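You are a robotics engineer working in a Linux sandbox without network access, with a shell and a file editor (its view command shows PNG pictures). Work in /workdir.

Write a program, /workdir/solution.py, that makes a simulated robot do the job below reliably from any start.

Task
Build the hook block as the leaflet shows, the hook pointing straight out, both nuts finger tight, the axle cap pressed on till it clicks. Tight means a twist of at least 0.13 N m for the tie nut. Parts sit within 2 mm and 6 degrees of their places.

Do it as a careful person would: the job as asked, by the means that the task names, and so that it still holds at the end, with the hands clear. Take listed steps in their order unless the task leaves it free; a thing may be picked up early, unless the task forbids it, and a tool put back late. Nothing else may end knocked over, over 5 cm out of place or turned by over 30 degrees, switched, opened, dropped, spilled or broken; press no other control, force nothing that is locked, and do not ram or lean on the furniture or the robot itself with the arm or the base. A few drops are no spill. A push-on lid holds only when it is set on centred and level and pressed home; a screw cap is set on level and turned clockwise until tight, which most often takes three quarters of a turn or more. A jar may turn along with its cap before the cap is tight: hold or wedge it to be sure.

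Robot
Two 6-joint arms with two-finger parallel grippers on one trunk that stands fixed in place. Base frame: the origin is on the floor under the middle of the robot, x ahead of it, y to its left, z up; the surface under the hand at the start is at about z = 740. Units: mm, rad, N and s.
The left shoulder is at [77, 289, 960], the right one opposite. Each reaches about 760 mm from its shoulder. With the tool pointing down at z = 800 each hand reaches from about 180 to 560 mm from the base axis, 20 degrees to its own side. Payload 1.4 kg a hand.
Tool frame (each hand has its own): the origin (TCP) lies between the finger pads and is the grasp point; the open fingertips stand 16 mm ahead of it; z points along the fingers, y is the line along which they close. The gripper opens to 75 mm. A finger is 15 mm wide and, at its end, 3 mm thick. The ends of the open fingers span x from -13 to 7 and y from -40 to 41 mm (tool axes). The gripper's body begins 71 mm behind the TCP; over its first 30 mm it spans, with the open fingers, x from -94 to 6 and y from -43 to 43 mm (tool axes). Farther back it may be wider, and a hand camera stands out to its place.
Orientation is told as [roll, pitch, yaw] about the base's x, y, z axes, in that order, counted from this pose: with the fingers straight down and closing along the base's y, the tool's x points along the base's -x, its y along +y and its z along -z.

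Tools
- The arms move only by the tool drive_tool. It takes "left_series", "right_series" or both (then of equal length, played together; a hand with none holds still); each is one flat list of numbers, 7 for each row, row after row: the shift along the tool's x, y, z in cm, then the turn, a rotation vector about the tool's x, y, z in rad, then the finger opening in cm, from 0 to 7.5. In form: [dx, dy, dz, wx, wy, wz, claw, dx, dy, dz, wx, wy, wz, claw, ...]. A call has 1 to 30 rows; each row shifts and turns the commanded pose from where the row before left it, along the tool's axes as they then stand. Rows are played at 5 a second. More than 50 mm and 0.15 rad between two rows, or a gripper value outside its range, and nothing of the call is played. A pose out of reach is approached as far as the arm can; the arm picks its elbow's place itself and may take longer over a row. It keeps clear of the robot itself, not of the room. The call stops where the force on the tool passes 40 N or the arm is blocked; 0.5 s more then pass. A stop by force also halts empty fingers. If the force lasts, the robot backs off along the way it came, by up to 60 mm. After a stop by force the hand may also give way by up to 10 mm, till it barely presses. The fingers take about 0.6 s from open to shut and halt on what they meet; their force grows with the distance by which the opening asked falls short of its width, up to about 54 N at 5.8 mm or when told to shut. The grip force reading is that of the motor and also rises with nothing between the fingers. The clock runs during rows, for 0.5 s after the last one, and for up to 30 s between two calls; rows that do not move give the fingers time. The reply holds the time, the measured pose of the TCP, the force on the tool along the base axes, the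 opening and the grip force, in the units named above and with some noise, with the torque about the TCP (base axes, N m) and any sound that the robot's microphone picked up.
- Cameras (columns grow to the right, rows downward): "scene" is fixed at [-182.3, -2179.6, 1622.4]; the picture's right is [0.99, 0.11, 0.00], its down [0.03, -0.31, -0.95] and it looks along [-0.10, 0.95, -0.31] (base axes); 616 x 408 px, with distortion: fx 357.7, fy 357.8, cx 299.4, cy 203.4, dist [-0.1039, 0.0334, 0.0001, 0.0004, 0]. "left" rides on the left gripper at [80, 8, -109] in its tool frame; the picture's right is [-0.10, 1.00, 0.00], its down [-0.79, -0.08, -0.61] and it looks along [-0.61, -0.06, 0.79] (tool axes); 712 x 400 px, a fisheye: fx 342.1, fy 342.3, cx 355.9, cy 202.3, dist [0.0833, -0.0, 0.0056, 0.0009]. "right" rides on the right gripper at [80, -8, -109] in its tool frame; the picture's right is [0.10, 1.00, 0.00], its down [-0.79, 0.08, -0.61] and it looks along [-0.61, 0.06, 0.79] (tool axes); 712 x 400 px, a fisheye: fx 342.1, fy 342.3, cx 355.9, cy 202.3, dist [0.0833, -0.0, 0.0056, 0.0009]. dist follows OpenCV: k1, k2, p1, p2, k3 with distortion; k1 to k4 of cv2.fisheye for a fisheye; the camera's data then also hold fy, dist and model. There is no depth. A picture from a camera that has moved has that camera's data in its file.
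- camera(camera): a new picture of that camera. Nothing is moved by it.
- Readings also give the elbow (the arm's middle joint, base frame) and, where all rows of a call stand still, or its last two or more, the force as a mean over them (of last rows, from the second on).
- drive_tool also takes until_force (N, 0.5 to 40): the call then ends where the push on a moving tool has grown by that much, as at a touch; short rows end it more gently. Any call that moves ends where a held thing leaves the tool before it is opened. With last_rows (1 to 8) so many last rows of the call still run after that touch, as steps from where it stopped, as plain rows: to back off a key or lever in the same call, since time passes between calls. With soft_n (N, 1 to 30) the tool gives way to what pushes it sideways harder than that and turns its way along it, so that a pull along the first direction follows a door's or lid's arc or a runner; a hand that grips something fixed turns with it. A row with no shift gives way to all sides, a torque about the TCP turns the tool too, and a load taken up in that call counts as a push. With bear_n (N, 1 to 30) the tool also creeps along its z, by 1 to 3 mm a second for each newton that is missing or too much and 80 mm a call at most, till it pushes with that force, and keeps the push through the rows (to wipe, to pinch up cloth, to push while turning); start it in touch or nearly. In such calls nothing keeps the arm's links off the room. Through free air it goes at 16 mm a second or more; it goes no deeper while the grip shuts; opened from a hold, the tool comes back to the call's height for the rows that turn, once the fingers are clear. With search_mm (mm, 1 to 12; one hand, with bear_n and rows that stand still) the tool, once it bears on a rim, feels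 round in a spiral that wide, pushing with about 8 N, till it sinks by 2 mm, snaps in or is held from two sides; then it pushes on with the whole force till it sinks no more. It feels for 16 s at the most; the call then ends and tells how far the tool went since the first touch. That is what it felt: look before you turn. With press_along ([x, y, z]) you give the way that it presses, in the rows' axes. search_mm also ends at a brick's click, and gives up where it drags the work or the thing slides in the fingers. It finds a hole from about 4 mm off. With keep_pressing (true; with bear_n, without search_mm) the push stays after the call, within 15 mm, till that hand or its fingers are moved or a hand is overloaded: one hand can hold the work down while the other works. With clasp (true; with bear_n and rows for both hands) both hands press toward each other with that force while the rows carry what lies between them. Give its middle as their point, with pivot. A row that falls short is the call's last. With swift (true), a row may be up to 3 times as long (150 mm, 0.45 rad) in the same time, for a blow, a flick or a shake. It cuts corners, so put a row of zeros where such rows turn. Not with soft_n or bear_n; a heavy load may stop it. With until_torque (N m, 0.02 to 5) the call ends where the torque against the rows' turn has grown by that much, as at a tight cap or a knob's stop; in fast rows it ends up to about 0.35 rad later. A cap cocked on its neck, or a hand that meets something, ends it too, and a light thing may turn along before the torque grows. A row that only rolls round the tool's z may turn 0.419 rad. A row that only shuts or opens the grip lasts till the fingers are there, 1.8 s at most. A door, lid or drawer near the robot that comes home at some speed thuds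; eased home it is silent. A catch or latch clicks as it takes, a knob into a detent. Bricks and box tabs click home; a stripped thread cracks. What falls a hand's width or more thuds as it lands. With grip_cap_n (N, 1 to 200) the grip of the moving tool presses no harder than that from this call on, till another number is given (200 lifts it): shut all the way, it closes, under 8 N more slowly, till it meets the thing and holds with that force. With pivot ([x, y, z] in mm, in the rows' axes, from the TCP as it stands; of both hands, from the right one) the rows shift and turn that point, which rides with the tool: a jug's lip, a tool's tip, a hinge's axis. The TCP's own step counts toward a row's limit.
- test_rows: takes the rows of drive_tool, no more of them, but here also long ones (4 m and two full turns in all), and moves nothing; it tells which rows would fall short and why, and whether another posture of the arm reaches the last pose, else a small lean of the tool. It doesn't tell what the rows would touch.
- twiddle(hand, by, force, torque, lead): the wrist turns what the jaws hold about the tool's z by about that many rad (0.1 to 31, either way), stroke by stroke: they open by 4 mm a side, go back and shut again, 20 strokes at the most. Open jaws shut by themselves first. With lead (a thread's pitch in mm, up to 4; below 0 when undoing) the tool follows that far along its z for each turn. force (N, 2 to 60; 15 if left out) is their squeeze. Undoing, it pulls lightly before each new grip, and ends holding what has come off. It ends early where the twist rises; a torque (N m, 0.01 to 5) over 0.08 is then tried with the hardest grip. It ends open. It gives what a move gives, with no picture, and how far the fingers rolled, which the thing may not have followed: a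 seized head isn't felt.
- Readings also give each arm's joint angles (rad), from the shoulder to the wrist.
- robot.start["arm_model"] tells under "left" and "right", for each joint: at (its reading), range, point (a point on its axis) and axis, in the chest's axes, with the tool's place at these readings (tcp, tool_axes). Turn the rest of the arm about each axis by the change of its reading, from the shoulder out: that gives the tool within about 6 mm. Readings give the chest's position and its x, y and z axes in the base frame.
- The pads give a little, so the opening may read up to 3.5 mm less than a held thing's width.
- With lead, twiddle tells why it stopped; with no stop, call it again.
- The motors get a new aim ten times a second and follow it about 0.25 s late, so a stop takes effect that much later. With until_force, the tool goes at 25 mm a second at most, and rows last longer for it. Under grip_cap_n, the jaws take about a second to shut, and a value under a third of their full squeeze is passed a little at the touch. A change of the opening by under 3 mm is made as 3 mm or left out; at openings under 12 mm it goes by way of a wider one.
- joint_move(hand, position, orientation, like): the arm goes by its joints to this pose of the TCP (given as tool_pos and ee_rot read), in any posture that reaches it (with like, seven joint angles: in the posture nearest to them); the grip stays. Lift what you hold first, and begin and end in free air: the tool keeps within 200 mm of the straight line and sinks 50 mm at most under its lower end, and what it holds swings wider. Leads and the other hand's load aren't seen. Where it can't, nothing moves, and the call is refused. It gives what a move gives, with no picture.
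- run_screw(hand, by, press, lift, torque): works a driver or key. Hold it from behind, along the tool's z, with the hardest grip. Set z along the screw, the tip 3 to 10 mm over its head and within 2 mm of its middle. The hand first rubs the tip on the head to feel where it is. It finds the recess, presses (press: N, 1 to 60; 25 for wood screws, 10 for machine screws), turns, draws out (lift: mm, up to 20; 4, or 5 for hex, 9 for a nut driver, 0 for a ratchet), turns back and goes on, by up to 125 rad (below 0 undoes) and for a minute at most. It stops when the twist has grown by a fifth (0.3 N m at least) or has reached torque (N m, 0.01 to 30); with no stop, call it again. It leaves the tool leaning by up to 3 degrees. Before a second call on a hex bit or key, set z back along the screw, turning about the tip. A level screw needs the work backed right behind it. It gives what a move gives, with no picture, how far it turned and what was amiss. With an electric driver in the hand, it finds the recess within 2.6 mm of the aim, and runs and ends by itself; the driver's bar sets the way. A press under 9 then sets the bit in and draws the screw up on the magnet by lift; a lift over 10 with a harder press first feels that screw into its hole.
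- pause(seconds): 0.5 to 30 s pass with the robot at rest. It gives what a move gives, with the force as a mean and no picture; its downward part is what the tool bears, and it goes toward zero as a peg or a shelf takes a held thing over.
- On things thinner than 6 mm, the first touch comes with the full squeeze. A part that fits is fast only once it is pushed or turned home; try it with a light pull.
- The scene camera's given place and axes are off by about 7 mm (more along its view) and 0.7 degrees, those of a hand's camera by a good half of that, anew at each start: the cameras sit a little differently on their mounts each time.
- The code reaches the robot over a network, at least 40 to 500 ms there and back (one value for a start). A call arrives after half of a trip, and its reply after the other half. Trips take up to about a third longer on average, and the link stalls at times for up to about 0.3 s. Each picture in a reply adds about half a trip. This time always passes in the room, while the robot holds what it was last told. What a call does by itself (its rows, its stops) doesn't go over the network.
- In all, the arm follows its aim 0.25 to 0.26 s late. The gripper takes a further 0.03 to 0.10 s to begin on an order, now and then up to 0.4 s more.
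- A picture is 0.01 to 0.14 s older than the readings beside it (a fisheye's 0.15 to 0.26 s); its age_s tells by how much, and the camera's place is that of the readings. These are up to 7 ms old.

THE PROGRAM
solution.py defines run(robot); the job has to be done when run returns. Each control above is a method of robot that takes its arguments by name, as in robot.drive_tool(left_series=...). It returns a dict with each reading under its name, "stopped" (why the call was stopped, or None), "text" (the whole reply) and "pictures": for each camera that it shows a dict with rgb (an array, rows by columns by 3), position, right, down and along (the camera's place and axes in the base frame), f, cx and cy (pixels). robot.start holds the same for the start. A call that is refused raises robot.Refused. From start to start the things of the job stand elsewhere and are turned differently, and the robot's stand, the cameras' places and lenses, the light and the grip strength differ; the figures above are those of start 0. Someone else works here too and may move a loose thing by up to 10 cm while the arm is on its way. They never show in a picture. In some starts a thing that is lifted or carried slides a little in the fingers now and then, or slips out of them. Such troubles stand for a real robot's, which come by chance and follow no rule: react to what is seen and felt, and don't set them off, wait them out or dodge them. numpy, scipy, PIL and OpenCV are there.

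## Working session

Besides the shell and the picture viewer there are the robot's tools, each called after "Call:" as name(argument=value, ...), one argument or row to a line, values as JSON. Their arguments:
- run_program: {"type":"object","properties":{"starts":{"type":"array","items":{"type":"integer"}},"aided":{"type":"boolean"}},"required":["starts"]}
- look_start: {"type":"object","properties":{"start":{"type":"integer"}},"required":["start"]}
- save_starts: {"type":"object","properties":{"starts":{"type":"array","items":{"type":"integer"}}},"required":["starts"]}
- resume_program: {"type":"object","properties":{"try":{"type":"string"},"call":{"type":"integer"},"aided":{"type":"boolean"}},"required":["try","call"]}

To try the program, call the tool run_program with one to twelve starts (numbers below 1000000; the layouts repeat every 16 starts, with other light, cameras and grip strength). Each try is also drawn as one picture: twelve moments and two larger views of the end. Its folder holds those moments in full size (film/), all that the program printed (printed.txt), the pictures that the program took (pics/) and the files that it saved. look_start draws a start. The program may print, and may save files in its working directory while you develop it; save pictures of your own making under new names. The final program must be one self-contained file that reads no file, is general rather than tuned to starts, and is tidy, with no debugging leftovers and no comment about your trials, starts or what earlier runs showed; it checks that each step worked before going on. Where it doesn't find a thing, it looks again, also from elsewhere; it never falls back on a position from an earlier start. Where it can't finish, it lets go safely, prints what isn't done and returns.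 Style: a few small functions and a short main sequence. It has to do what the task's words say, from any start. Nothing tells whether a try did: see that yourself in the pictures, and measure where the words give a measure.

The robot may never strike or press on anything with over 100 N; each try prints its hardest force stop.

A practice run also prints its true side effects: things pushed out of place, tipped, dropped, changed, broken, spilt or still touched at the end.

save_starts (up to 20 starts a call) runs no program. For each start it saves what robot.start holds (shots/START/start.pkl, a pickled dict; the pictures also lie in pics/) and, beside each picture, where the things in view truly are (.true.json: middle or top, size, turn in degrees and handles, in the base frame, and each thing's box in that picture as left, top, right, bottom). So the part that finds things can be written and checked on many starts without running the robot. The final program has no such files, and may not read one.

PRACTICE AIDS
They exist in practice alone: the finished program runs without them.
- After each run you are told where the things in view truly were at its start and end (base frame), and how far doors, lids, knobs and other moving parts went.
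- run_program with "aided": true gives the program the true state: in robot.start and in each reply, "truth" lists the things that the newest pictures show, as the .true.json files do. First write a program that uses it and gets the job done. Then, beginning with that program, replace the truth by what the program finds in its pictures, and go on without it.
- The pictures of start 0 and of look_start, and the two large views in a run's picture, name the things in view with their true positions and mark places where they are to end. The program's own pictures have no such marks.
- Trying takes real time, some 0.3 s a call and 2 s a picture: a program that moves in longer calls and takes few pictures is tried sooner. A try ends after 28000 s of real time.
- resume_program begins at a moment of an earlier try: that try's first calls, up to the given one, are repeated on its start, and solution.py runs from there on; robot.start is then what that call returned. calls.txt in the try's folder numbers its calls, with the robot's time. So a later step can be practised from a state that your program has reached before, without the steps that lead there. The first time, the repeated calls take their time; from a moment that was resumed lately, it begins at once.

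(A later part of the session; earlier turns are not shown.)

```bash
cd /workdir && cat src/d_arm.py
```

```text
# ---------------------------------------------------------------- arms

DOWN = pose(turn=np.diag([-1., 1, -1]))
JOINTS = [0, 1, 3, 4, 5, 6]
TIP = 16.0
OPEN = 75.0
TRAVEL_HEIGHT = 155.0
BEAM = pose((0, 0, 800)), 166, 440, 0, 58  # the robot's base, which overhangs the table, in its own frame


class Arm:
    """An arm and its camera. Its readings are off; a Kalman filter learns by how much from views of the jig.

    The filter's state: a step of the base (6), a step of the flange (6), the joints' offsets (6),
    their give under weight (6), a shift that grows as the elbow straightens (3) and their play at the moment (6).
    """
    PLAY = .004
    DOUBT = np.diag(np.square([.008, .008, .08, 40, 40, 5] + [.006] * 3 + [1] * 3 + [.02, .03, .04, .06, .04, .06]
                              + [0, .02, .02, .02, .02, 0] + [10, 4, 5] + [PLAY] * 6))

    def __init__(self, robot, side):
        self.robot, self.side, self.sign = robot, side, 1 if side == 'left' else -1
        model, chest = robot.start['arm_model'][side], np.array(robot.start['chest position'])
        self.zero, self.range = np.array(model['at'])[JOINTS], np.array(model['range'])[JOINTS] + (.1, -.1)
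        self.axes, self.points = unit(np.array(model['axis'])[JOINTS]), np.array(model['point'])[JOINTS] + chest
        self.flange = pose(model['tcp'] + chest, Rotation.from_matrix(np.transpose(model['tool_axes'])).as_matrix())
        self.mount = pose((80, 8 * self.sign, -109),
                          Rotation.from_euler('xyz', [-37.7, 0, 90 + 5.6 * self.sign], degrees=True).as_matrix())
        self.base = pose((0, 0, -740))
        self.state, self.doubt = np.zeros(33), self.DOUBT
        self.hue, self.opening, self.failed, self.clicked = np.ones(3), OPEN, [], False
        self.kind, self.span, self.match = None, 0, 0.
        self.grip = self.taken = self.held = np.eye(4)
        self.take(robot.start)
        self.q_seen = self.q

    def take(self, reply):
        """Keeps the readings of a reply."""
        self.reply = reply
        turn = Rotation.from_euler('xyz', reply[self.side + '_ee_rot']).as_matrix()
        self.reading = pose(reply[self.side + '_tool_pos'], turn) @ DOWN
        self.q = np.array(reply[self.side + '_joint angles'])[JOINTS]
        self.width = reply[self.side + '_gripper_width']
        self.clicked |= any(sound in str(reply.get('heard')) for sound in ('snap', 'click'))

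    def chain(self, q):
        """The tool's pose as it would be read at these joint angles, and how it moves with each joint."""
        turns = Rotation.from_rotvec(((q - self.zero)[..., None] * self.axes).reshape(-1, 3)).as_matrix()
        links = np.tile(np.eye(4), q.shape + (1, 1))
        links[..., :3, :3] = turns.reshape(q.shape + (3, 3))
        links[..., :3, 3] = self.points - np.einsum('...jab,jb->...ja', links[..., :3, :3], self.points)
        for j in range(1, 6):
            links[..., j, :, :] = links[..., j - 1, :, :] @ links[..., j, :, :]
        T = links[..., 5, :, :] @ self.flange
        axes = np.einsum('...jab,jb->...ja', links[..., :3, :3], self.axes)
        points = np.einsum('...jab,jb->...ja', links[..., :3, :3], self.points) + links[..., :3, 3]
        return T, np.concatenate([axes, np.cross(axes, T[..., None, :3, 3] - points)], -1)

    def true_pose(self, q, state=None):
        s = self.state if state is None else state
        T, motion = self.chain(q)
        weight = T[..., None, :3, :3] @ (-40, 0, -110)
        lever = (motion[..., 3:] + np.cross(motion[..., :3], weight))[..., 2] / 400
        fading = np.exp(-norm(q - self.q_seen, axis=-1, keepdims=True))
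        true = self.chain(q + s[12:18] + s[18:24] * lever + s[27:] * fading)[0]
        true[..., :3, 3] += s[24:27] * np.maximum(0, 1.5 - q[..., 2:3])
        return nudged(self.base, s[:6]) @ true @ pose(s[9:12], s[6:9])

    def tool(self, q=None, reading=None):
        """Where the tool truly is."""
        q, reading = (self.q, self.reading) if q is None else (q, reading)
        return self.true_pose(q) @ inv(self.chain(q)[0]) @ reading

    def solve(self, goals):
        """Joint angles for each of these tool poses, and whether they reach it."""
        goals = np.asarray(goals)
        x, y = np.moveaxis((inv(self.base) @ goals)[..., :2, :], -2, 0)
        away, across = x[..., 3] + 1j * y[..., 3] - complex(*self.points[0, :2]), y[..., 1] - 1j * x[..., 1]
        q = np.tile([0, .6, 1.5, 1, 1.57, 0], away.shape + (1,))
        q[..., 0], q[..., 5] = -self.sign * np.angle([away, away / across])
        scale, (low, high) = np.repeat([1, 1 / 200], 3), self.range.T
        for _ in range(25):
            T = self.true_pose(q)
            miss = np.stack([rotvec(goals @ inv(T)), (goals - T)[..., :3, 3]], -2) @ self.base[:3, :3]
            miss = (miss.reshape(q.shape) * scale)[..., None]
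            if abs(miss).max() < 1e-4:
                break
            motion = self.chain(q)[1] * scale
            motion *= np.where((motion @ miss)[..., 0] < 0, q > low, q < high)[..., None]
            damping = (1e-3 + .1 * norm(miss, axis=-2, keepdims=True)) * np.eye(6)
            step = np.linalg.solve(motion @ motion.swapaxes(-1, -2) + damping, motion @ miss)[..., 0]
            q = np.clip(q + step / np.maximum(1, 2 * abs(step).max(-1, keepdims=True)), low, high)
        return q, norm(self.true_pose(q) - goals, axis=(-1, -2)) < .3

    def learn(self, view, q, solids):
        """Fits the jig in a view taken at q; corrects the view and the filter. Returns how well it matched."""
        fading = np.r_[np.ones(27), np.full(6, np.exp(-norm(q - self.q_seen) - .05))]
        self.state, self.q_seen = self.state * fading, q
        self.doubt = self.doubt * np.outer(fading, fading) + np.diag((1 - fading ** 2) * self.PLAY ** 2)
        before = self.true_pose(q)
        effect = np.array([gap(np.eye(4), before @ inv(self.true_pose(q, self.state + step)))
                           for step in np.eye(33) * 1e-5]).T * 1e5
        doubt = effect @ self.doubt @ effect.T + spread(3e-4, 3e-4, .1, .1)
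        search = int(np.clip(4 * np.sqrt(doubt[3, 3] + doubt[4, 4]), 8, 40))
        reaches = (12, 8, 6, 4, 3, 2, 1.5, 1.5) if search > 15 else (5, 4, 3, 2, 1.5, 1.5)
        T, match, told = view.fit(jig_outline, np.eye(4), doubt, solids, search, reaches=reaches)
        if match > .35:
            step, self.doubt = fuse(self.doubt @ effect.T, doubt, gap(np.eye(4), T), told, self.doubt)
            self.state = self.state + step
            view.T = inv(T) @ view.T
        return match

    def find_fingers(self, pictures):
        """Learns from the fingers' outlines where the camera sits on the hand."""
        shifts = []
        for picture in pictures:
            view = View(picture, DOWN @ self.mount, self.hue)
            fits = [view.fit(lambda eye: finger_outline(OPEN), DOWN, spread(.004, .004, 6, 6), search=30,
                             start=raised(DOWN, z), reaches=(6, 4, 3, 2, 1.5)) for z in (-10, -3, 3, 10)]
            shifts.append(max(fits, key=lambda fit: fit[1])[:2])
        shifts = [gap(DOWN, T) for T, match in shifts if match > .9 * max(match for _, match in shifts)]
        self.mount = inv(nudged(DOWN, np.mean(shifts, axis=0))) @ DOWN @ self.mount

    def view(self, picture, tool, width):
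        """A picture as a view, with the hand's own pixels marked."""
        view = View(picture, tool @ self.mount, self.hue)
        slices = finger_slices() + (0, width / 2, 0)
        pieces = [np.vstack(pair) * (1, side, 1) for pair in zip(slices, slices[1:]) for side in (1, -1)]
        pieces.append([(x, y, z) for x in (-90, 7) for y in (-50, 0, 50) for z in (-60, -75)])
        for piece in pieces:
            view.hide(carry(tool, piece))
        view.free = cv2.erode(view.free, np.ones((7, 7), np.uint8), borderValue=0)
        return view

    def drive(self, goals, pace=32, rest=2, **options):
        """Drives through these poses, given as they would be read. Returns whether it stopped early."""
        rows, at = [], self.reading
        for goal in goals:
            shift, turn = (inv(at) @ goal)[:3, 3], rotvec(inv(at) @ goal)
            count = int(max(norm(shift), norm(turn) * 280) / pace) + 1
            rows += [[*(shift @ pose(turn=turn * k / count)[:3, :3] / count / 10), *(turn / count)] for k in range(count)]
            at = goal
        rows += [[0] * 6] * rest
        for first in range(0, len(rows), 30):
            series = [float(value) for row in rows[first:first + 30] for value in (*row, self.opening / 10)]
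            self.take(self.robot.drive_tool(**{self.side + '_series': series}, **options))
            if self.reply['stopped'] or 'out of reach' in self.reply['text']:
                return True
        return False

    def as_read(self, T):
        return self.chain(self.solve(T)[0])[0]

    def go(self, T, within=.6):
        """Goes to a true pose. Each approach ends downwards, so the joints' friction acts as in a further descent."""
        goal = self.as_read(T)
        for share in 1, .8, .5, .5:
            aim = nudged(self.reading, share * gap(self.reading, goal))
            if self.drive([raised(aim, 6), aim], 10):
                raise Trouble('the arm was stopped')
            if norm(gap(self.reading, goal) * (100, 100, 100, 1, 1, .5)) < within:
                break

    def shift(self, by, pace=8, **options):
        """Shifts the tool from where it was last sent."""
        return self.drive([self.as_read(pose(by) @ self.tool())], pace, **options)

    def outside(self, T):
        """A pose moved ahead as far as the fingertips need to pass the robot's base on their way up or down."""
        corners = [(x, y, TIP) for x in (-7, 7) for y in (-41, 41)]
        tips = [carry(frame, corners) for frame in (inv(self.base) @ T, self.as_read(T))]
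        return pose((max(0, BEAM[1] + 10 - np.min(tips, (0, 1))[0]), 0, 0)) @ T

    def lift(self, height):
        low = self.outside(raised(self.tool(), 30))
        self.drive(self.as_read([low, raised(low, height - 30)]), 11)

    def rise(self):
        """Lifts the hand clear of the studs."""
        self.lift(max(30, STUD_TOP + TIP + 20 - self.tool()[2, 3]))

    def stir(self, radius, depth):
        """Goes down in small circles, so that a chamfer finds its hole before the push grows."""
        share = np.linspace(0, 1, 29)[1:]
        angle, wide = share * 8 * np.pi, radius * np.minimum(1, 7 * np.minimum(share, 1 - share))
        shifts = np.c_[wide * np.cos(angle), wide * np.sin(angle), -depth * share]
        return self.drive([pose(by) @ self.reading for by in shifts])

    def jaws(self, opening, force=None):
        self.opening = opening
        self.drive([], rest=3 if force else 2, **({'grip_cap_n': force} if force else {}))

    def press(self, force, rest=6, **options):
        """Creeps straight down till it bears on something with this force."""
        return self.drive([], rest=rest, bear_n=force, press_along=(-self.tool()[2, :3]).tolist(), **options)

    def holds(self):
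        return self.kind is not None and -5 < self.width - self.span < 4

    def load(self):
        """The pose of the part in the fingers."""
        return self.tool() @ self.held

    def gauge(self, level):
        """Corrects the held part's distance from the camera, knowing that it rests on this level."""
        T = self.load()
        sight = unit(T[:3, 3] - (self.tool() @ self.mount)[:3, 3])
        shift = sight * sight[2] / (sight[2] ** 2 + .08) * np.clip(level - T[2, 3], -6, 6)
        self.held = self.taken = inv(self.tool()) @ pose(shift) @ T

    def heading(self, place):
        """The direction from the shoulder to a place."""
        x, y = place[:2] - carry(self.base, self.points[0])[:2]
        return np.arctan2(y, x)

    def drawn_in(self, T, elbow=.85):
        """A pose drawn in towards the shoulder as far as the arm needs, and the joint angles for it."""
        outward = spin(self.heading(T[:3, 3]))[:3, 0]
        poses = [pose(-far * outward) @ T for far in range(0, 200, 10)]
        q, reached = self.solve(poses)
        first = ((q[:, 2] > elbow) & reached | (q[:, 2] > 1.6)).argmax()
        return poses[first], q[first]

    def travel(self, T):
        """Goes to a true pose by way of the travelling height."""
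        T = self.outside(T)
        first, last = (self.drawn_in(raised(end, max(0, TRAVEL_HEIGHT - end[2, 3])), .3)[1] for end in (self.tool(), T))
        way = self.chain(np.linspace(first, last, int(abs(last - first).max() / .3) + 2))[0]
        way[:, 2, 3] = np.linspace(way[0, 2, 3], way[-1, 2, 3], len(way))
        if self.drive([*way, self.as_read(T)]):
            raise Trouble('the arm was stopped on its way')

    def snap(self):
        """A picture, with the readings that belong to it."""
        return self.robot.camera(camera=self.side)['pictures'][self.side], self.q, self.reading

    def look(self):
        return self.view(self.snap()[0], self.tool(), self.width)

    def park(self):
        self.travel(self.base @ pose((220, 470 * self.sign, 960)) @ DOWN)
```

Call:
run_program(
  starts=[272,273,274,275,276,277,278,279,280,281,285,287],
)

```text
start 272: the program ran to its end; ended at 1481 s after 694 calls; force stops 0; side effects: none; picture: runs/059_start272/film.png
truly, at the start (base frame, mm): sheave washer middle [367.0, 284.0, 741.0], turned -46.0 degrees; sheave bush middle [322.0, 18.0, 748.0], turned -3.0 degrees; rope sheave middle [382.0, 99.0, 748.0], turned -84.0 degrees; sheave washer middle [284.0, 250.0, 757.0], turned -105.0 degrees; sheave bush middle [534.0, 301.0, 748.0], turned 163.0 degrees; rope sheave middle [266.0, 238.0, 748.0], turned 80.0 degrees; sheave washer middle [428.0, 65.0, 750.0], turned -133.0 degrees; spacer tube middle [233.0, 24.0, 761.0], turned -116.0 degrees; spacer tube middle [325.0, -241.0, 761.0], turned -165.0 degrees; crosshead with hook middle [547.0, -262.0, 759.0], turned -85.0 degrees; drilled cheek middle [531.0, -440.0, 760.0], turned -64.0 degrees; tie nut middle [289.0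, -305.0, 746.0], turned 132.0 degrees; tie nut middle [356.0, -558.0, 746.0], turned -174.0 degrees; axle cap middle [319.0, -137.0, 746.0], turned -132.0 degrees; studded cheek middle [415.0, -129.0, 786.0], turned -90.0 degrees; long washer rest middle [500.0, 140.0, 748.0], turned -90.0 degrees
truly, at the end (base frame, mm): sheave washer middle [415.0, -105.0, 795.0], turned -17.0 degrees; rope sheave middle [415.0, -105.0, 767.0], turned -98.0 degrees; rope sheave middle [416.0, -105.0, 786.0], turned -173.0 degrees; spacer tube middle [415.0, -51.0, 777.0], turned -147.0 degrees; spacer tube middle [415.0, -159.0, 777.0], turned -60.0 degrees; crosshead with hook middle [414.0, -238.0, 777.0], turned -90.0 degrees; drilled cheek middle [415.0, -129.0, 802.0], turned -90.0 degrees; tie nut middle [415.0, -51.0, 812.0], turned 14.0 degrees; tie nut middle [415.0, -159.0, 812.0], turned 75.0 degrees; axle cap middle [415.0, -105.0, 813.0], turned -117.0 degrees; hook rest middle [400.0, -390.0, 748.0], turned -90.0 degrees; cheek rest middle [531.0, -440.0, 748.0], turned -64.0 degrees
The hook block is built.

start 273: the program ran to its end; ended at 1476 s after 730 calls; force stops 0; side effects: none; picture: runs/059_start273/film.png
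truly, at the start (base frame, mm): sheave washer middle [255.0, 136.0, 741.0], turned -10.0 degrees; sheave bush middle [194.0, 50.0, 748.0], turned -8.0 degrees; rope sheave middle [553.0, 241.0, 748.0], turned 135.0 degrees; sheave washer middle [518.0, 375.0, 741.0], turned 115.0 degrees; sheave bush middle [499.0, 91.0, 748.0], turned -110.0 degrees; rope sheave middle [318.0, 276.0, 748.0], turned -62.0 degrees; sheave washer middle [420.0, 139.0, 753.0], turned 96.0 degrees; spacer tube middle [363.0, -197.0, 761.0], turned -89.0 degrees; spacer tube middle [471.0, 13.0, 761.0], turned 60.0 degrees; crosshead with hook middle [273.0, -302.0, 777.0], turned -66.0 degrees; drilled cheek middle [459.0, -293.0, 760.0], turned -109.0 degrees; tie nut middle [190.0, -401.0, 746.0], turned 155.0 degrees; tie nut middle [254.0, 82.0, 746.0], turned 3.0 degrees; axle cap middle [445.0, -129.0, 746.0], turned -114.0 degrees; studded cheek middle [365.0, -29.0, 786.0], turned -90.0 degrees; long washer rest middle [428.0, 239.0, 748.0], turned -84.0 degrees
truly, at the end (base frame, mm): rope sheave middle [365.0, -5.0, 786.0], turned 107.0 degrees; rope sheave middle [365.0, -5.0, 767.0], turned 45.0 degrees; crosshead with hook middle [364.0, -138.0, 777.0], turned -90.0 degrees; drilled cheek middle [365.0, -29.0, 802.0], turned -90.0 degrees; tie nut middle [365.0, 49.0, 812.0], turned 75.0 degrees; tie nut middle [365.0, -59.0, 812.0], turned 14.0 degrees; axle cap middle [365.0, -5.0, 813.0], turned 10.0 degrees; hook rest middle [261.0, -273.0, 748.0], turned -66.0 degrees; long washer rest middle [428.0, 239.0, 748.0], turned -84.0 degrees; cheek rest middle [459.0, -293.0, 748.0], turned -109.0 degrees
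The hook block is built.

start 274: the program ran to its end; ended at 1565 s after 783 calls; force stops 0; side effects: none; picture: runs/059_start274/film.png
truly, at the start (base frame, mm): sheave washer middle [397.0, 289.0, 741.0], turned -97.0 degrees; sheave bush middle [247.0, 158.0, 748.0], turned 153.0 degrees; rope sheave middle [294.0, 43.0, 748.0], turned -47.0 degrees; sheave washer middle [609.0, 194.0, 741.0], turned 177.0 degrees; sheave bush middle [333.0, -154.0, 748.0], turned 177.0 degrees; rope sheave middle [338.0, 249.0, 748.0], turned 159.0 degrees; sheave washer middle [547.0, -22.0, 741.0], turned -25.0 degrees; spacer tube middle [281.0, -105.0, 761.0], turned 40.0 degrees; spacer tube middle [318.0, -57.0, 761.0], turned 155.0 degrees; crosshead with hook middle [544.0, -175.0, 759.0], turned -50.0 degrees; drilled cheek middle [546.0, -446.0, 760.0], turned -71.0 degrees; tie nut middle [248.0, -345.0, 746.0], turned -163.0 degrees; tie nut middle [290.0, -287.0, 746.0], turned -96.0 degrees; axle cap middle [316.0, -213.0, 746.0], turned -38.0 degrees; studded cheek middle [415.0, -129.0, 786.0], turned -90.0 degrees; long washer rest middle [568.0, 98.0, 748.0], turned -88.0 degrees
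truly, at the end (base frame, mm): rope sheave middle [415.0, -104.0, 767.0], turned 111.0 degrees; sheave washer middle [416.0, -105.0, 795.0], turned 118.0 degrees; rope sheave middle [415.0, -105.0, 786.0], turned 151.0 degrees; spacer tube middle [415.0, -50.0, 777.0], turned 71.0 degrees; spacer tube middle [415.0, -159.0, 777.0], turned -175.0 degrees; crosshead with hook middle [414.0, -237.0, 777.0], turned -90.0 degrees; drilled cheek middle [415.0, -129.0, 802.0], turned -90.0 degrees; tie nut middle [415.0, -51.0, 812.0], turned 73.0 degrees; tie nut middle [415.0, -159.0, 812.0], turned 135.0 degrees; axle cap middle [415.0, -105.0, 813.0], turned -21.0 degrees; hook rest middle [400.0, -390.0, 748.0], turned -90.0 degrees; cheek rest middle [546.0, -446.0, 748.0], turned -71.0 degrees; studded cheek middle [415.0, -129.0, 786.0], turned -90.0 degrees
The hook block is built.

start 275: the program ran to its end; ended at 1851 s after 793 calls; force stops 0; side effects: none; picture: runs/059_start275/film.png
truly, at the start (base frame, mm): sheave washer middle [375.0, 250.0, 741.0], turned 113.0 degrees; sheave bush middle [413.0, -143.0, 748.0], turned 0.0 degrees; rope sheave middle [444.0, 117.0, 748.0], turned 72.0 degrees; sheave washer middle [432.0, 229.0, 741.0], turned 125.0 degrees; sheave bush middle [402.0, -24.0, 748.0], turned -58.0 degrees; rope sheave middle [470.0, 366.0, 748.0], turned -122.0 degrees; sheave washer middle [499.0, 129.0, 750.0], turned -2.0 degrees; spacer tube middle [624.0, -149.0, 761.0], turned -52.0 degrees; spacer tube middle [690.0, -96.0, 761.0], turned -98.0 degrees; crosshead with hook middle [398.0, -485.0, 759.0], turned 82.0 degrees; drilled cheek middle [634.0, -401.0, 760.0], turned -105.0 degrees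; tie nut middle [597.0, -228.0, 746.0], turned -108.0 degrees; tie nut middle [418.0, -207.0, 746.0], turned 70.0 degrees; axle cap middle [415.0, -354.0, 746.0], turned -51.0 degrees; studded cheek middle [515.0, -79.0, 786.0], turned -90.0 degrees; hook rest middle [500.0, -340.0, 748.0], turned -90.0 degrees
truly, at the end (base frame, mm): rope sheave middle [515.0, -55.0, 767.0], turned 49.0 degrees; sheave washer middle [515.0, -55.0, 795.0], turned 111.0 degrees; rope sheave middle [515.0, -55.0, 786.0], turned 110.0 degrees; spacer tube middle [515.0, -109.0, 777.0], turned 9.0 degrees; spacer tube middle [515.0, -1.0, 777.0], turned -33.0 degrees; crosshead with hook middle [514.0, -188.0, 777.0], turned -90.0 degrees; drilled cheek middle [515.0, -79.0, 802.0], turned -90.0 degrees; tie nut middle [515.0, -1.0, 812.0], turned -105.0 degrees; tie nut middle [515.0, -109.0, 812.0], turned 73.0 degrees; axle cap middle [515.0, -55.0, 813.0], turned -36.0 degrees; hook rest middle [500.0, -340.0, 748.0], turned -90.0 degrees
The hook block is built.

start 276: the program ran to its end; ended at 1967 s after 837 calls; force stops 0; side effects: none; picture: runs/059_start276/film.png
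truly, at the start (base frame, mm): sheave washer middle [336.0, 276.0, 741.0], turned -133.0 degrees; sheave bush middle [400.0, 235.0, 748.0], turned -17.0 degrees; rope sheave middle [446.0, 127.0, 748.0], turned -102.0 degrees; sheave washer middle [401.0, 294.0, 741.0], turned -146.0 degrees; sheave bush middle [571.0, -135.0, 748.0], turned -153.0 degrees; rope sheave middle [646.0, 216.0, 748.0], turned 18.0 degrees; sheave washer middle [306.0, 99.0, 741.0], turned 22.0 degrees; spacer tube middle [653.0, 3.0, 761.0], turned -16.0 degrees; spacer tube middle [366.0, -356.0, 761.0], turned 133.0 degrees; crosshead with hook middle [360.0, -215.0, 761.0], turned 79.0 degrees; drilled cheek middle [551.0, -408.0, 760.0], turned -93.0 degrees; tie nut middle [356.0, -61.0, 746.0], turned -29.0 degrees; tie nut middle [310.0, -227.0, 746.0], turned 80.0 degrees; axle cap middle [623.0, -207.0, 746.0], turned 126.0 degrees; hook rest middle [450.0, -340.0, 748.0], turned -90.0 degrees; cheek rest middle [551.0, -408.0, 748.0], turned -93.0 degrees
truly, at the end (base frame, mm): sheave washer middle [464.0, -54.0, 795.0], turned 108.0 degrees; rope sheave middle [465.0, -54.0, 767.0], turned 48.0 degrees; rope sheave middle [464.0, -54.0, 786.0], turned -1.0 degrees; spacer tube middle [465.0, -1.0, 777.0], turned 14.0 degrees; spacer tube middle [465.0, -109.0, 777.0], turned 128.0 degrees; crosshead with hook middle [463.0, -187.0, 777.0], turned -91.0 degrees; drilled cheek middle [464.0, -79.0, 802.0], turned -90.0 degrees; tie nut middle [465.0, -1.0, 812.0], turned -47.0 degrees; tie nut middle [465.0, -109.0, 812.0], turned 135.0 degrees; axle cap middle [465.0, -55.0, 813.0], turned 165.0 degrees; hook rest middle [450.0, -340.0, 748.0], turned -90.0 degrees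; cheek rest middle [551.0, -408.0, 748.0], turned -93.0 degrees
The hook block is built.

start 277: the program ran to its end; ended at 1786 s after 775 calls; force stops 0; side effects: none; picture: runs/059_start277/film.png
truly, at the start (base frame, mm): sheave washer middle [502.0, -5.0, 741.0], turned -93.0 degrees; sheave bush middle [261.0, 136.0, 748.0], turned -123.0 degrees; rope sheave middle [391.0, 163.0, 748.0], turned 165.0 degrees; sheave washer middle [259.0, 138.0, 757.0], turned 98.0 degrees; sheave bush middle [295.0, 17.0, 748.0], turned 39.0 degrees; rope sheave middle [337.0, 365.0, 748.0], turned -4.0 degrees; sheave washer middle [566.0, 407.0, 741.0], turned 142.0 degrees; spacer tube middle [340.0, 79.0, 761.0], turned -168.0 degrees; spacer tube middle [284.0, -85.0, 761.0], turned 56.0 degrees; crosshead with hook middle [547.0, -137.0, 760.0], turned 12.0 degrees; drilled cheek middle [519.0, -336.0, 760.0], turned -105.0 degrees; tie nut middle [585.0, -38.0, 746.0], turned -99.0 degrees; tie nut middle [463.0, -210.0, 746.0], turned -15.0 degrees; axle cap middle [239.0, -140.0, 746.0], turned 82.0 degrees; studded cheek middle [415.0, -29.0, 786.0], turned -90.0 degrees; hook rest middle [400.0, -290.0, 748.0], turned -90.0 degrees
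truly, at the end (base frame, mm): rope sheave middle [415.0, -5.0, 786.0], turned 137.0 degrees; rope sheave middle [415.0, -5.0, 767.0], turned 164.0 degrees; spacer tube middle [415.0, -59.0, 777.0], turned -66.0 degrees; crosshead with hook middle [413.0, -138.0, 777.0], turned -90.0 degrees; drilled cheek middle [414.0, -29.0, 802.0], turned -90.0 degrees; tie nut middle [415.0, 49.0, 812.0], turned -103.0 degrees; tie nut middle [415.0, -59.0, 812.0], turned 134.0 degrees; axle cap middle [415.0, -5.0, 813.0], turned -171.0 degrees; hook rest middle [400.0, -290.0, 748.0], turned -90.0 degrees; long washer rest middle [499.0, 294.0, 748.0], turned -97.0 degrees; cheek rest middle [519.0, -336.0, 748.0], turned -105.0 degrees
The hook block is built.

start 278: the program ran to its end; ended at 1497 s after 698 calls; force stops 1, the hardest at 44 N; side effects: hb cheek is still touched; picture: runs/059_start278/film.png
truly, at the start (base frame, mm): sheave washer middle [354.0, 355.0, 741.0], turned -52.0 degrees; rope sheave middle [219.0, 190.0, 748.0], turned 85.0 degrees; sheave washer middle [445.0, 22.0, 741.0], turned -22.0 degrees; sheave bush middle [554.0, 96.0, 748.0], turned 113.0 degrees; rope sheave middle [332.0, 253.0, 748.0], turned -88.0 degrees; sheave washer middle [293.0, 100.0, 741.0], turned -78.0 degrees; spacer tube middle [308.0, 176.0, 761.0], turned -110.0 degrees; spacer tube middle [321.0, -257.0, 761.0], turned -145.0 degrees; crosshead with hook middle [488.0, -104.0, 759.0], turned 130.0 degrees; drilled cheek middle [465.0, -381.0, 760.0], turned -105.0 degrees; tie nut middle [467.0, -209.0, 746.0], turned 55.0 degrees; tie nut middle [269.0, -114.0, 746.0], turned 6.0 degrees; axle cap middle [221.0, -263.0,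 746.0], turned 93.0 degrees; studded cheek middle [365.0, -79.0, 786.0], turned -90.0 degrees; long washer rest middle [450.0, 190.0, 748.0], turned -90.0 degrees; hook rest middle [350.0, -340.0, 748.0], turned -90.0 degrees
truly, at the end (base frame, mm): rope sheave middle [365.0, -55.0, 786.0], turned 124.0 degrees; rope sheave middle [366.0, -56.0, 767.0], turned 20.0 degrees; sheave washer middle [365.0, -56.0, 795.0], turned 72.0 degrees; spacer tube middle [365.0, -1.0, 777.0], turned 156.0 degrees; spacer tube middle [365.0, -110.0, 777.0], turned -110.0 degrees; crosshead with hook middle [364.0, -189.0, 777.0], turned -90.0 degrees; drilled cheek middle [201.0, -462.0, 943.0], turned 174.0 degrees; tie nut middle [244.0, -119.0, 746.0], turned 35.0 degrees; axle cap middle [221.0, -263.0, 746.0], turned 93.0 degrees; hook rest middle [350.0, -340.0, 748.0], turned -90.0 degrees; cheek rest middle [465.0, -381.0, 748.0], turned -105.0 degrees; long washer rest middle [450.0, 190.0, 748.0], turned -90.0 degrees
Stopped: no drilled cheek was found. Not done: drilled cheek, nut, nut, axle cap, hook straight out

start 279: the program ran to its end; ended at 441 s after 175 calls; force stops 0; side effects: none; picture: runs/059_start279/film.png
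truly, at the start (base frame, mm): sheave washer middle [610.0, 240.0, 741.0], turned 12.0 degrees; sheave bush middle [574.0, 162.0, 748.0], turned -151.0 degrees; rope sheave middle [384.0, 186.0, 748.0], turned 56.0 degrees; sheave washer middle [326.0, 56.0, 741.0], turned 15.0 degrees; sheave bush middle [294.0, -84.0, 748.0], turned 121.0 degrees; rope sheave middle [468.0, 416.0, 748.0], turned -97.0 degrees; sheave washer middle [547.0, 310.0, 745.0], turned 35.0 degrees; spacer tube middle [273.0, 48.0, 761.0], turned -95.0 degrees; spacer tube middle [252.0, -319.0, 761.0], turned -81.0 degrees; crosshead with hook middle [332.0, -301.0, 759.0], turned 101.0 degrees; drilled cheek middle [527.0, -358.0, 760.0], turned -103.0 degrees; tie nut middle [483.0, -78.0, 746.0], turned -19.0 degrees; tie nut middle [540.0, -76.0, 746.0], turned 73.0 degrees; axle cap middle [245.0, -167.0, 746.0], turned 74.0 degrees; studded cheek middle [415.0, -29.0, 786.0], turned -90.0 degrees; long washer rest middle [498.0, 244.0, 748.0], turned -97.0 degrees
truly, at the end (base frame, mm): sheave washer middle [610.0, 240.0, 741.0], turned 12.0 degrees; sheave bush middle [574.0, 162.0, 748.0], turned -151.0 degrees; rope sheave middle [384.0, 186.0, 748.0], turned 56.0 degrees; sheave washer middle [415.0, -5.0, 757.0], turned 74.0 degrees; sheave bush middle [294.0, -84.0, 748.0], turned 121.0 degrees; rope sheave middle [468.0, 416.0, 748.0], turned -97.0 degrees; sheave washer middle [547.0, 310.0, 745.0], turned 35.0 degrees; spacer tube middle [273.0, 48.0, 761.0], turned -95.0 degrees; spacer tube middle [252.0, -319.0, 761.0], turned -81.0 degrees; crosshead with hook middle [332.0, -301.0, 759.0], turned 101.0 degrees; drilled cheek middle [527.0, -358.0, 760.0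], turned -103.0 degrees; tie nut middle [483.0, -78.0, 746.0], turned -19.0 degrees; tie nut middle [540.0, -76.0, 746.0], turned 73.0 degrees; axle cap middle [245.0, -167.0, 746.0], turned 74.0 degrees; hook rest middle [400.0, -290.0, 748.0], turned -90.0 degrees; cheek rest middle [527.0, -358.0, 748.0], turned -103.0 degrees
Stopped: no bush was found. Not done: bush, sheave, washer, bush, sheave, washer, spacer, spacer, crosshead, drilled cheek, nut, nut, axle cap, hook straight out

start 280: the program ran to its end; ended at 1794 s after 721 calls; force stops 0; side effects: none; picture: runs/059_start280/film.png
truly, at the start (base frame, mm): sheave washer middle [290.0, 183.0, 741.0], turned 15.0 degrees; sheave bush middle [734.0, 141.0, 748.0], turned 32.0 degrees; rope sheave middle [447.0, 253.0, 748.0], turned 98.0 degrees; sheave washer middle [443.0, 176.0, 741.0], turned 179.0 degrees; sheave bush middle [293.0, -5.0, 748.0], turned -176.0 degrees; rope sheave middle [336.0, 298.0, 748.0], turned 0.0 degrees; sheave washer middle [606.0, 181.0, 741.0], turned -118.0 degrees; spacer tube middle [331.0, 131.0, 761.0], turned 30.0 degrees; spacer tube middle [622.0, -21.0, 761.0], turned -142.0 degrees; crosshead with hook middle [333.0, -199.0, 760.0], turned 103.0 degrees; drilled cheek middle [553.0, -411.0, 760.0], turned -109.0 degrees; tie nut middle [322.0, -48.0, 746.0], turned 89.0 degrees; tie nut middle [376.0, -48.0, 746.0], turned -15.0 degrees; axle cap middle [499.0, -245.0, 746.0], turned -84.0 degrees; studded cheek middle [465.0, -79.0, 786.0], turned -90.0 degrees; long washer rest middle [550.0, 190.0, 748.0], turned -90.0 degrees
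truly, at the end (base frame, mm): rope sheave middle [465.0, -55.0, 786.0], turned 55.0 degrees; rope sheave middle [465.0, -54.0, 767.0], turned 129.0 degrees; sheave washer middle [465.0, -55.0, 795.0], turned -150.0 degrees; spacer tube middle [465.0, -108.0, 777.0], turned 16.0 degrees; spacer tube middle [465.0, -1.0, 777.0], turned 159.0 degrees; crosshead with hook middle [463.0, -187.0, 777.0], turned -90.0 degrees; drilled cheek middle [465.0, -78.0, 802.0], turned -90.0 degrees; tie nut middle [465.0, -109.0, 812.0], turned -166.0 degrees; tie nut middle [465.0, -1.0, 812.0], turned 15.0 degrees; axle cap middle [465.0, -55.0, 813.0], turned -84.0 degrees; hook rest middle [450.0, -340.0, 748.0], turned -90.0 degrees; cheek rest middle [553.0, -411.0, 748.0], turned -109.0 degrees
The hook block is built.

start 281: the program ran to its end; ended at 1446 s after 691 calls; force stops 0; side effects: none; picture: runs/059_start281/film.png
truly, at the start (base frame, mm): sheave washer middle [411.0, 282.0, 741.0], turned 149.0 degrees; sheave bush middle [498.0, 0.0, 748.0], turned 170.0 degrees; rope sheave middle [414.0, 117.0, 748.0], turned -3.0 degrees; sheave washer middle [308.0, -30.0, 741.0], turned -65.0 degrees; sheave bush middle [528.0, -130.0, 748.0], turned 126.0 degrees; rope sheave middle [353.0, 233.0, 748.0], turned -94.0 degrees; sheave washer middle [318.0, 300.0, 741.0], turned 141.0 degrees; spacer tube middle [404.0, 2.0, 761.0], turned 121.0 degrees; spacer tube middle [290.0, -156.0, 761.0], turned -23.0 degrees; crosshead with hook middle [283.0, -555.0, 759.0], turned -104.0 degrees; drilled cheek middle [540.0, -405.0, 760.0], turned -90.0 degrees; tie nut middle [276.0, -310.0, 746.0], turned -35.0 degrees; tie nut middle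 [471.0, -319.0, 746.0], turned -124.0 degrees; axle cap middle [310.0, -102.0, 746.0], turned 162.0 degrees; studded cheek middle [415.0, -129.0, 786.0], turned -90.0 degrees; long washer rest middle [500.0, 140.0, 748.0], turned -90.0 degrees
truly, at the end (base frame, mm): rope sheave middle [416.0, -105.0, 767.0], turned -6.0 degrees; rope sheave middle [416.0, -105.0, 786.0], turned 54.0 degrees; sheave washer middle [415.0, -105.0, 795.0], turned 5.0 degrees; spacer tube middle [415.0, -159.0, 777.0], turned 76.0 degrees; spacer tube middle [415.0, -51.0, 777.0], turned -129.0 degrees; crosshead with hook middle [414.0, -238.0, 777.0], turned -90.0 degrees; drilled cheek middle [415.0, -129.0, 802.0], turned -90.0 degrees; tie nut middle [415.0, -51.0, 812.0], turned -105.0 degrees; tie nut middle [415.0, -159.0, 812.0], turned -107.0 degrees; axle cap middle [415.0, -105.0, 813.0], turned 178.0 degrees; hook rest middle [400.0, -390.0, 748.0], turned -90.0 degrees; cheek rest middle [540.0, -405.0, 748.0], turned -90.0 degrees
The hook block is built.

start 285: the program ran to its end; ended at 1513 s after 764 calls; force stops 0; side effects: none; picture: runs/059_start285/film.png
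truly, at the start (base frame, mm): sheave washer middle [553.0, 406.0, 741.0], turned 179.0 degrees; sheave bush middle [498.0, 373.0, 748.0], turned -154.0 degrees; rope sheave middle [393.0, 155.0, 748.0], turned -91.0 degrees; sheave washer middle [368.0, 158.0, 757.0], turned -130.0 degrees; sheave bush middle [419.0, 390.0, 748.0], turned 128.0 degrees; rope sheave middle [322.0, 333.0, 748.0], turned 57.0 degrees; sheave washer middle [584.0, -154.0, 741.0], turned 121.0 degrees; spacer tube middle [565.0, 53.0, 761.0], turned 105.0 degrees; spacer tube middle [358.0, 14.0, 761.0], turned 157.0 degrees; crosshead with hook middle [412.0, -426.0, 759.0], turned 98.0 degrees; drilled cheek middle [590.0, -336.0, 760.0], turned -74.0 degrees; tie nut middle [335.0, -465.0, 746.0], turned -70.0 degrees; tie nut middle [294.0, -47.0, 746.0], turned -77.0 degrees; axle cap middle [310.0, -152.0, 746.0], turned 104.0 degrees; studded cheek middle [465.0, -29.0, 786.0], turned -90.0 degrees; hook rest middle [450.0, -290.0, 748.0], turned -90.0 degrees
truly, at the end (base frame, mm): rope sheave middle [465.0, -5.0, 767.0], turned -136.0 degrees; rope sheave middle [465.0, -6.0, 786.0], turned -123.0 degrees; spacer tube middle [465.0, -59.0, 777.0], turned 91.0 degrees; spacer tube middle [465.0, 49.0, 777.0], turned 153.0 degrees; crosshead with hook middle [464.0, -138.0, 777.0], turned -90.0 degrees; drilled cheek middle [465.0, -29.0, 802.0], turned -90.0 degrees; tie nut middle [465.0, -59.0, 812.0], turned 74.0 degrees; tie nut middle [465.0, 49.0, 812.0], turned -45.0 degrees; axle cap middle [465.0, -5.0, 813.0], turned 132.0 degrees; hook rest middle [450.0, -290.0, 748.0], turned -90.0 degrees; cheek rest middle [590.0, -336.0, 748.0], turned -74.0 degrees
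The hook block is built.

start 287: the program ran to its end; ended at 1630 s after 777 calls; force stops 0; side effects: none; picture: runs/059_start287/film.png
truly, at the start (base frame, mm): sheave washer middle [354.0, 241.0, 741.0], turned 121.0 degrees; sheave bush middle [489.0, -262.0, 748.0], turned 100.0 degrees; rope sheave middle [302.0, 7.0, 748.0], turned -68.0 degrees; sheave washer middle [503.0, -190.0, 741.0], turned 16.0 degrees; sheave bush middle [190.0, 78.0, 748.0], turned -47.0 degrees; rope sheave middle [593.0, 113.0, 748.0], turned -158.0 degrees; sheave washer middle [409.0, 165.0, 745.0], turned 8.0 degrees; spacer tube middle [460.0, -346.0, 761.0], turned -95.0 degrees; spacer tube middle [230.0, -141.0, 761.0], turned 13.0 degrees; crosshead with hook middle [287.0, -581.0, 759.0], turned -150.0 degrees; drilled cheek middle [430.0, -519.0, 760.0], turned -89.0 degrees; tie nut middle [214.0, -227.0, 746.0], turned 64.0 degrees; tie nut middle [410.0, -388.0, 746.0], turned -162.0 degrees; axle cap middle [218.0, -354.0, 746.0], turned 73.0 degrees; studded cheek middle [365.0, -179.0, 786.0], turned -90.0 degrees; long washer rest middle [437.0, 54.0, 748.0], turned -95.0 degrees
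truly, at the end (base frame, mm): sheave washer middle [365.0, -155.0, 795.0], turned 136.0 degrees; rope sheave middle [365.0, -155.0, 767.0], turned 52.0 degrees; rope sheave middle [365.0, -155.0, 786.0], turned -93.0 degrees; spacer tube middle [365.0, -209.0, 777.0], turned -80.0 degrees; spacer tube middle [365.0, -101.0, 777.0], turned 64.0 degrees; crosshead with hook middle [364.0, -288.0, 777.0], turned -90.0 degrees; drilled cheek middle [366.0, -179.0, 802.0], turned -90.0 degrees; tie nut middle [365.0, -101.0, 812.0], turned 15.0 degrees; tie nut middle [365.0, -209.0, 812.0], turned 134.0 degrees; axle cap middle [365.0, -155.0, 813.0], turned -163.0 degrees; hook rest middle [350.0, -440.0, 748.0], turned -90.0 degrees; cheek rest middle [430.0, -519.0, 748.0], turned -89.0 degrees; studded cheek middle [365.0, -179.0, 786.0], turned -90.0 degrees
The hook block is built.
```

```bash
cd /workdir
cat runs/059_start278/printed.txt; cat runs/059_start279/printed.txt; cat src/g_finding.py
```

```text
Stopped: no drilled cheek was found. Not done: drilled cheek, nut, nut, axle cap, hook straight out
Stopped: no bush was found. Not done: bush, sheave, washer, bush, sheave, washer, spacer, spacer, crosshead, drilled cheek, nut, nut, axle cap, hook straight out
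# ---------------------------------------------------------------- finding things

SURE = .33


def colour_match(view, look, poses, solids=()):
    """For each pose, the share of a look's marks in sight that show their colour."""
    hits, count = 0, 0
    for colour, points in look.marks:
        points = points @ poses[:, :3, :3].swapaxes(1, 2) + poses[:, None, :3, 3]
        seen = view.shows(points.reshape(-1, 3), solids).reshape(len(poses), -1)
        hits += (view.has(colour, view.project(points)) * seen).mean(1)
        count += seen.mean(1)
    return look.odds * hits / (count + .05 * len(look.marks))


def match(view, guess, doubt, solids=(), search=5, glare=0.):
    """A part fitted to a view. Its colours count as matching by at least the share put down to glare."""
    T, edges, _ = view.fit(guess.kind.outline, guess.T, doubt, solids, search)
    return Part(guess.kind, T, edges * max(glare, colour_match(view, guess.look, T[None], solids)[0]), view, guess.look)


def sightings(view, kind, look, solids, areas):
    """What in a view might be a part of this kind with this look."""
    colour, least, most, middle = look.spot
    for pixel in view.spots(colour, least, most, areas):
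        tries = []
        for way in look.ways:
            poses = kind.turned(way)
            centres = poses[:, :3, :3] @ middle + poses[:, :3, 3]
            place = view.on_level(pixel, centres[0, 2])
            poses[:, :3, 3] += place - centres
            shares = colour_match(view, look, poses)
            if shares.max() > .4 and view.shows(place[None], solids)[0]:
                best = np.argsort(-shares)[:2] if np.ptp(shares) > .25 else range(0, len(poses), 2)
                tries += [match(view, Part(kind, poses[k], look=look), look.doubt(), solids) for k in best]
        yield from sorted(tries, key=lambda part: -part.score)[:2]


def agreed(part, views, solids):
    """A sighting refined in the views that have it nearest. Its score is how well the best three match."""
    views = [view for view in views if view.shows(part.middle()[None], solids)[0]]
    T, doubt, scores = part.T, part.look.doubt(), []
    for view in sorted(views, key=lambda view: (view is not part.view, norm(view.T[:3, 3] - part.middle())))[:5]:
        wider = doubt + spread(.01, .01, (norm(view.T[:3, 3] - part.middle()) / 220) ** 2, 1)
        fitted, edges, told = view.fit(part.kind.outline, T, wider, solids, 6)
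        scores.append(edges * colour_match(view, part.look, fitted[None], solids)[0])
        if scores[-1] > .3:
            step, doubt = fuse(doubt, wider, gap(T, fitted), told)
            T = nudged(T, step)
    best = sorted(scores)[-3:]
    return dataclasses.replace(part, T=T, score=sum(best) / (len(best) + .2))


def vacant(solids):
    """Which cells of the ground these solids leave free."""
    return np.all([distance_to(solid, GROUND) > 3 for solid in solids], axis=0)


def find_parts(views, solids, lost=None, areas=(True,)):
    """The parts that the views show, the surest first. One of the lost kind may have fallen."""
    seen = [part for view in views for kind in KINDS for look in kind.looks[:2 if kind is lost else 1]
            for part in sightings(view, kind, look, solids, areas if kind is lost else (True,)) if part.score > .3]
    tried = []
    for part in sorted(seen, key=lambda part: -part.score):
        if sum(other.same_as(part) and other.look is part.look for other in tried) < 3:
            tried.append(agreed(part, views, solids))
    found = []
    for part in sorted(tried, key=lambda part: -part.score):
        thick = [solid for other in found if WASHER not in (other.kind, part.kind) for solid in other.solids()]
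        if part.score > SURE and not any(map(part.same_as, found)) and part.view.shows(part.middle()[None], thick)[0]:
            found.append(part)
    return found


def in_sight(view, part, solids):
    points = carry(part.T, np.vstack([points for _, points in part.look.marks]))
    return norm(view.T[:3, 3] - part.middle()) < 400 and view.shows(points, solids).mean() > .6


def gone(part, views, solids):
    """Whether the views show a part's place, and none of them shows the part there."""
    scores = [match(view, part, part.look.doubt(), solids).score for view in views if in_sight(view, part, solids)]
    return bool(scores) and max(scores) < .25


def ground_share(views, colour):
    """For each cell of the ground, the share of the views that show it in this colour."""
    free = np.array([view.sample(view.free, view.ground) for view in views])
    hits = np.array([view.has(colour, view.ground) for view in views])
    return (hits * free).sum(0) / (free.sum(0) + .1)


def patches(cells, least):
    """The connected patches among some cells that are more than so wide, as points."""
    cells = cv2.morphologyEx(np.uint8(cells), cv2.MORPH_OPEN, np.ones((least // CELL,) * 2, np.uint8))
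    count, labels = cv2.connectedComponents(cells)
    return [GROUND[labels == k] for k in range(1, count)]


def find_table(views):
    """For each cell of the ground, how far it is from the table's edge."""
    top = np.zeros(GROUND.shape[:2], np.uint8)
    cells = (max(patches(ground_share(views, bare) > .6, 12), key=len) - GROUND[0, 0])[:, 1::-1] / CELL
    cv2.fillConvexPoly(top[1:, 1:], cv2.convexHull(np.int32(cells) - 1), 1)
    return CELL * cv2.distanceTransform(top, cv2.DIST_L2, 5)


def find_leaflet(views):
    """The leaflet that stands beyond the jig as a solid, found from the line on which its front meets the table."""
    paper = (ground_share(views, grey) > .5) & (ground_share(views, white) > .3) & (GROUND[..., 0] > 60)
    for points in sorted(patches(paper, 12), key=len, reverse=True):
        ys = np.unique(points[:, 1])
        foot = np.array([(points[points[:, 1] == y, 0].min(), y) for y in ys])
        dx, dy, x, y = cv2.fitLine(np.float32(foot), cv2.DIST_L1, 0, .01, .01)[:, 0]
        ends = ys[abs(foot[:, 0] - x - (ys - y) * dx / dy) < 10]
        if len(ends) * CELL > 250:
            front = pose((x + (ends.mean() - y) * dx / dy, ends.mean(), 0)) @ spin(-np.arctan(dx / dy))
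            return [(front @ pose(turn=(0, .35, 0)) @ pose((60, 0, 0)), 60, max(np.ptp(ends) / 2, 210), 0, 282)]
    return []


def find_rests(views, solids):
    """The low rests on the table as solids."""
    cells = (ground_share(views, charcoal) > .3) & (ground_share(views, bare) < .15) & vacant(solids)
    boxes = [long_axis(points) for points in patches(cells, 14)]
    return [(pose((*middle, 0)) @ spin(heading), width / 2, length / 2, 2, 16)
            for middle, heading, length, width in boxes if 55 < length < 240 and 25 < width < 90]
```

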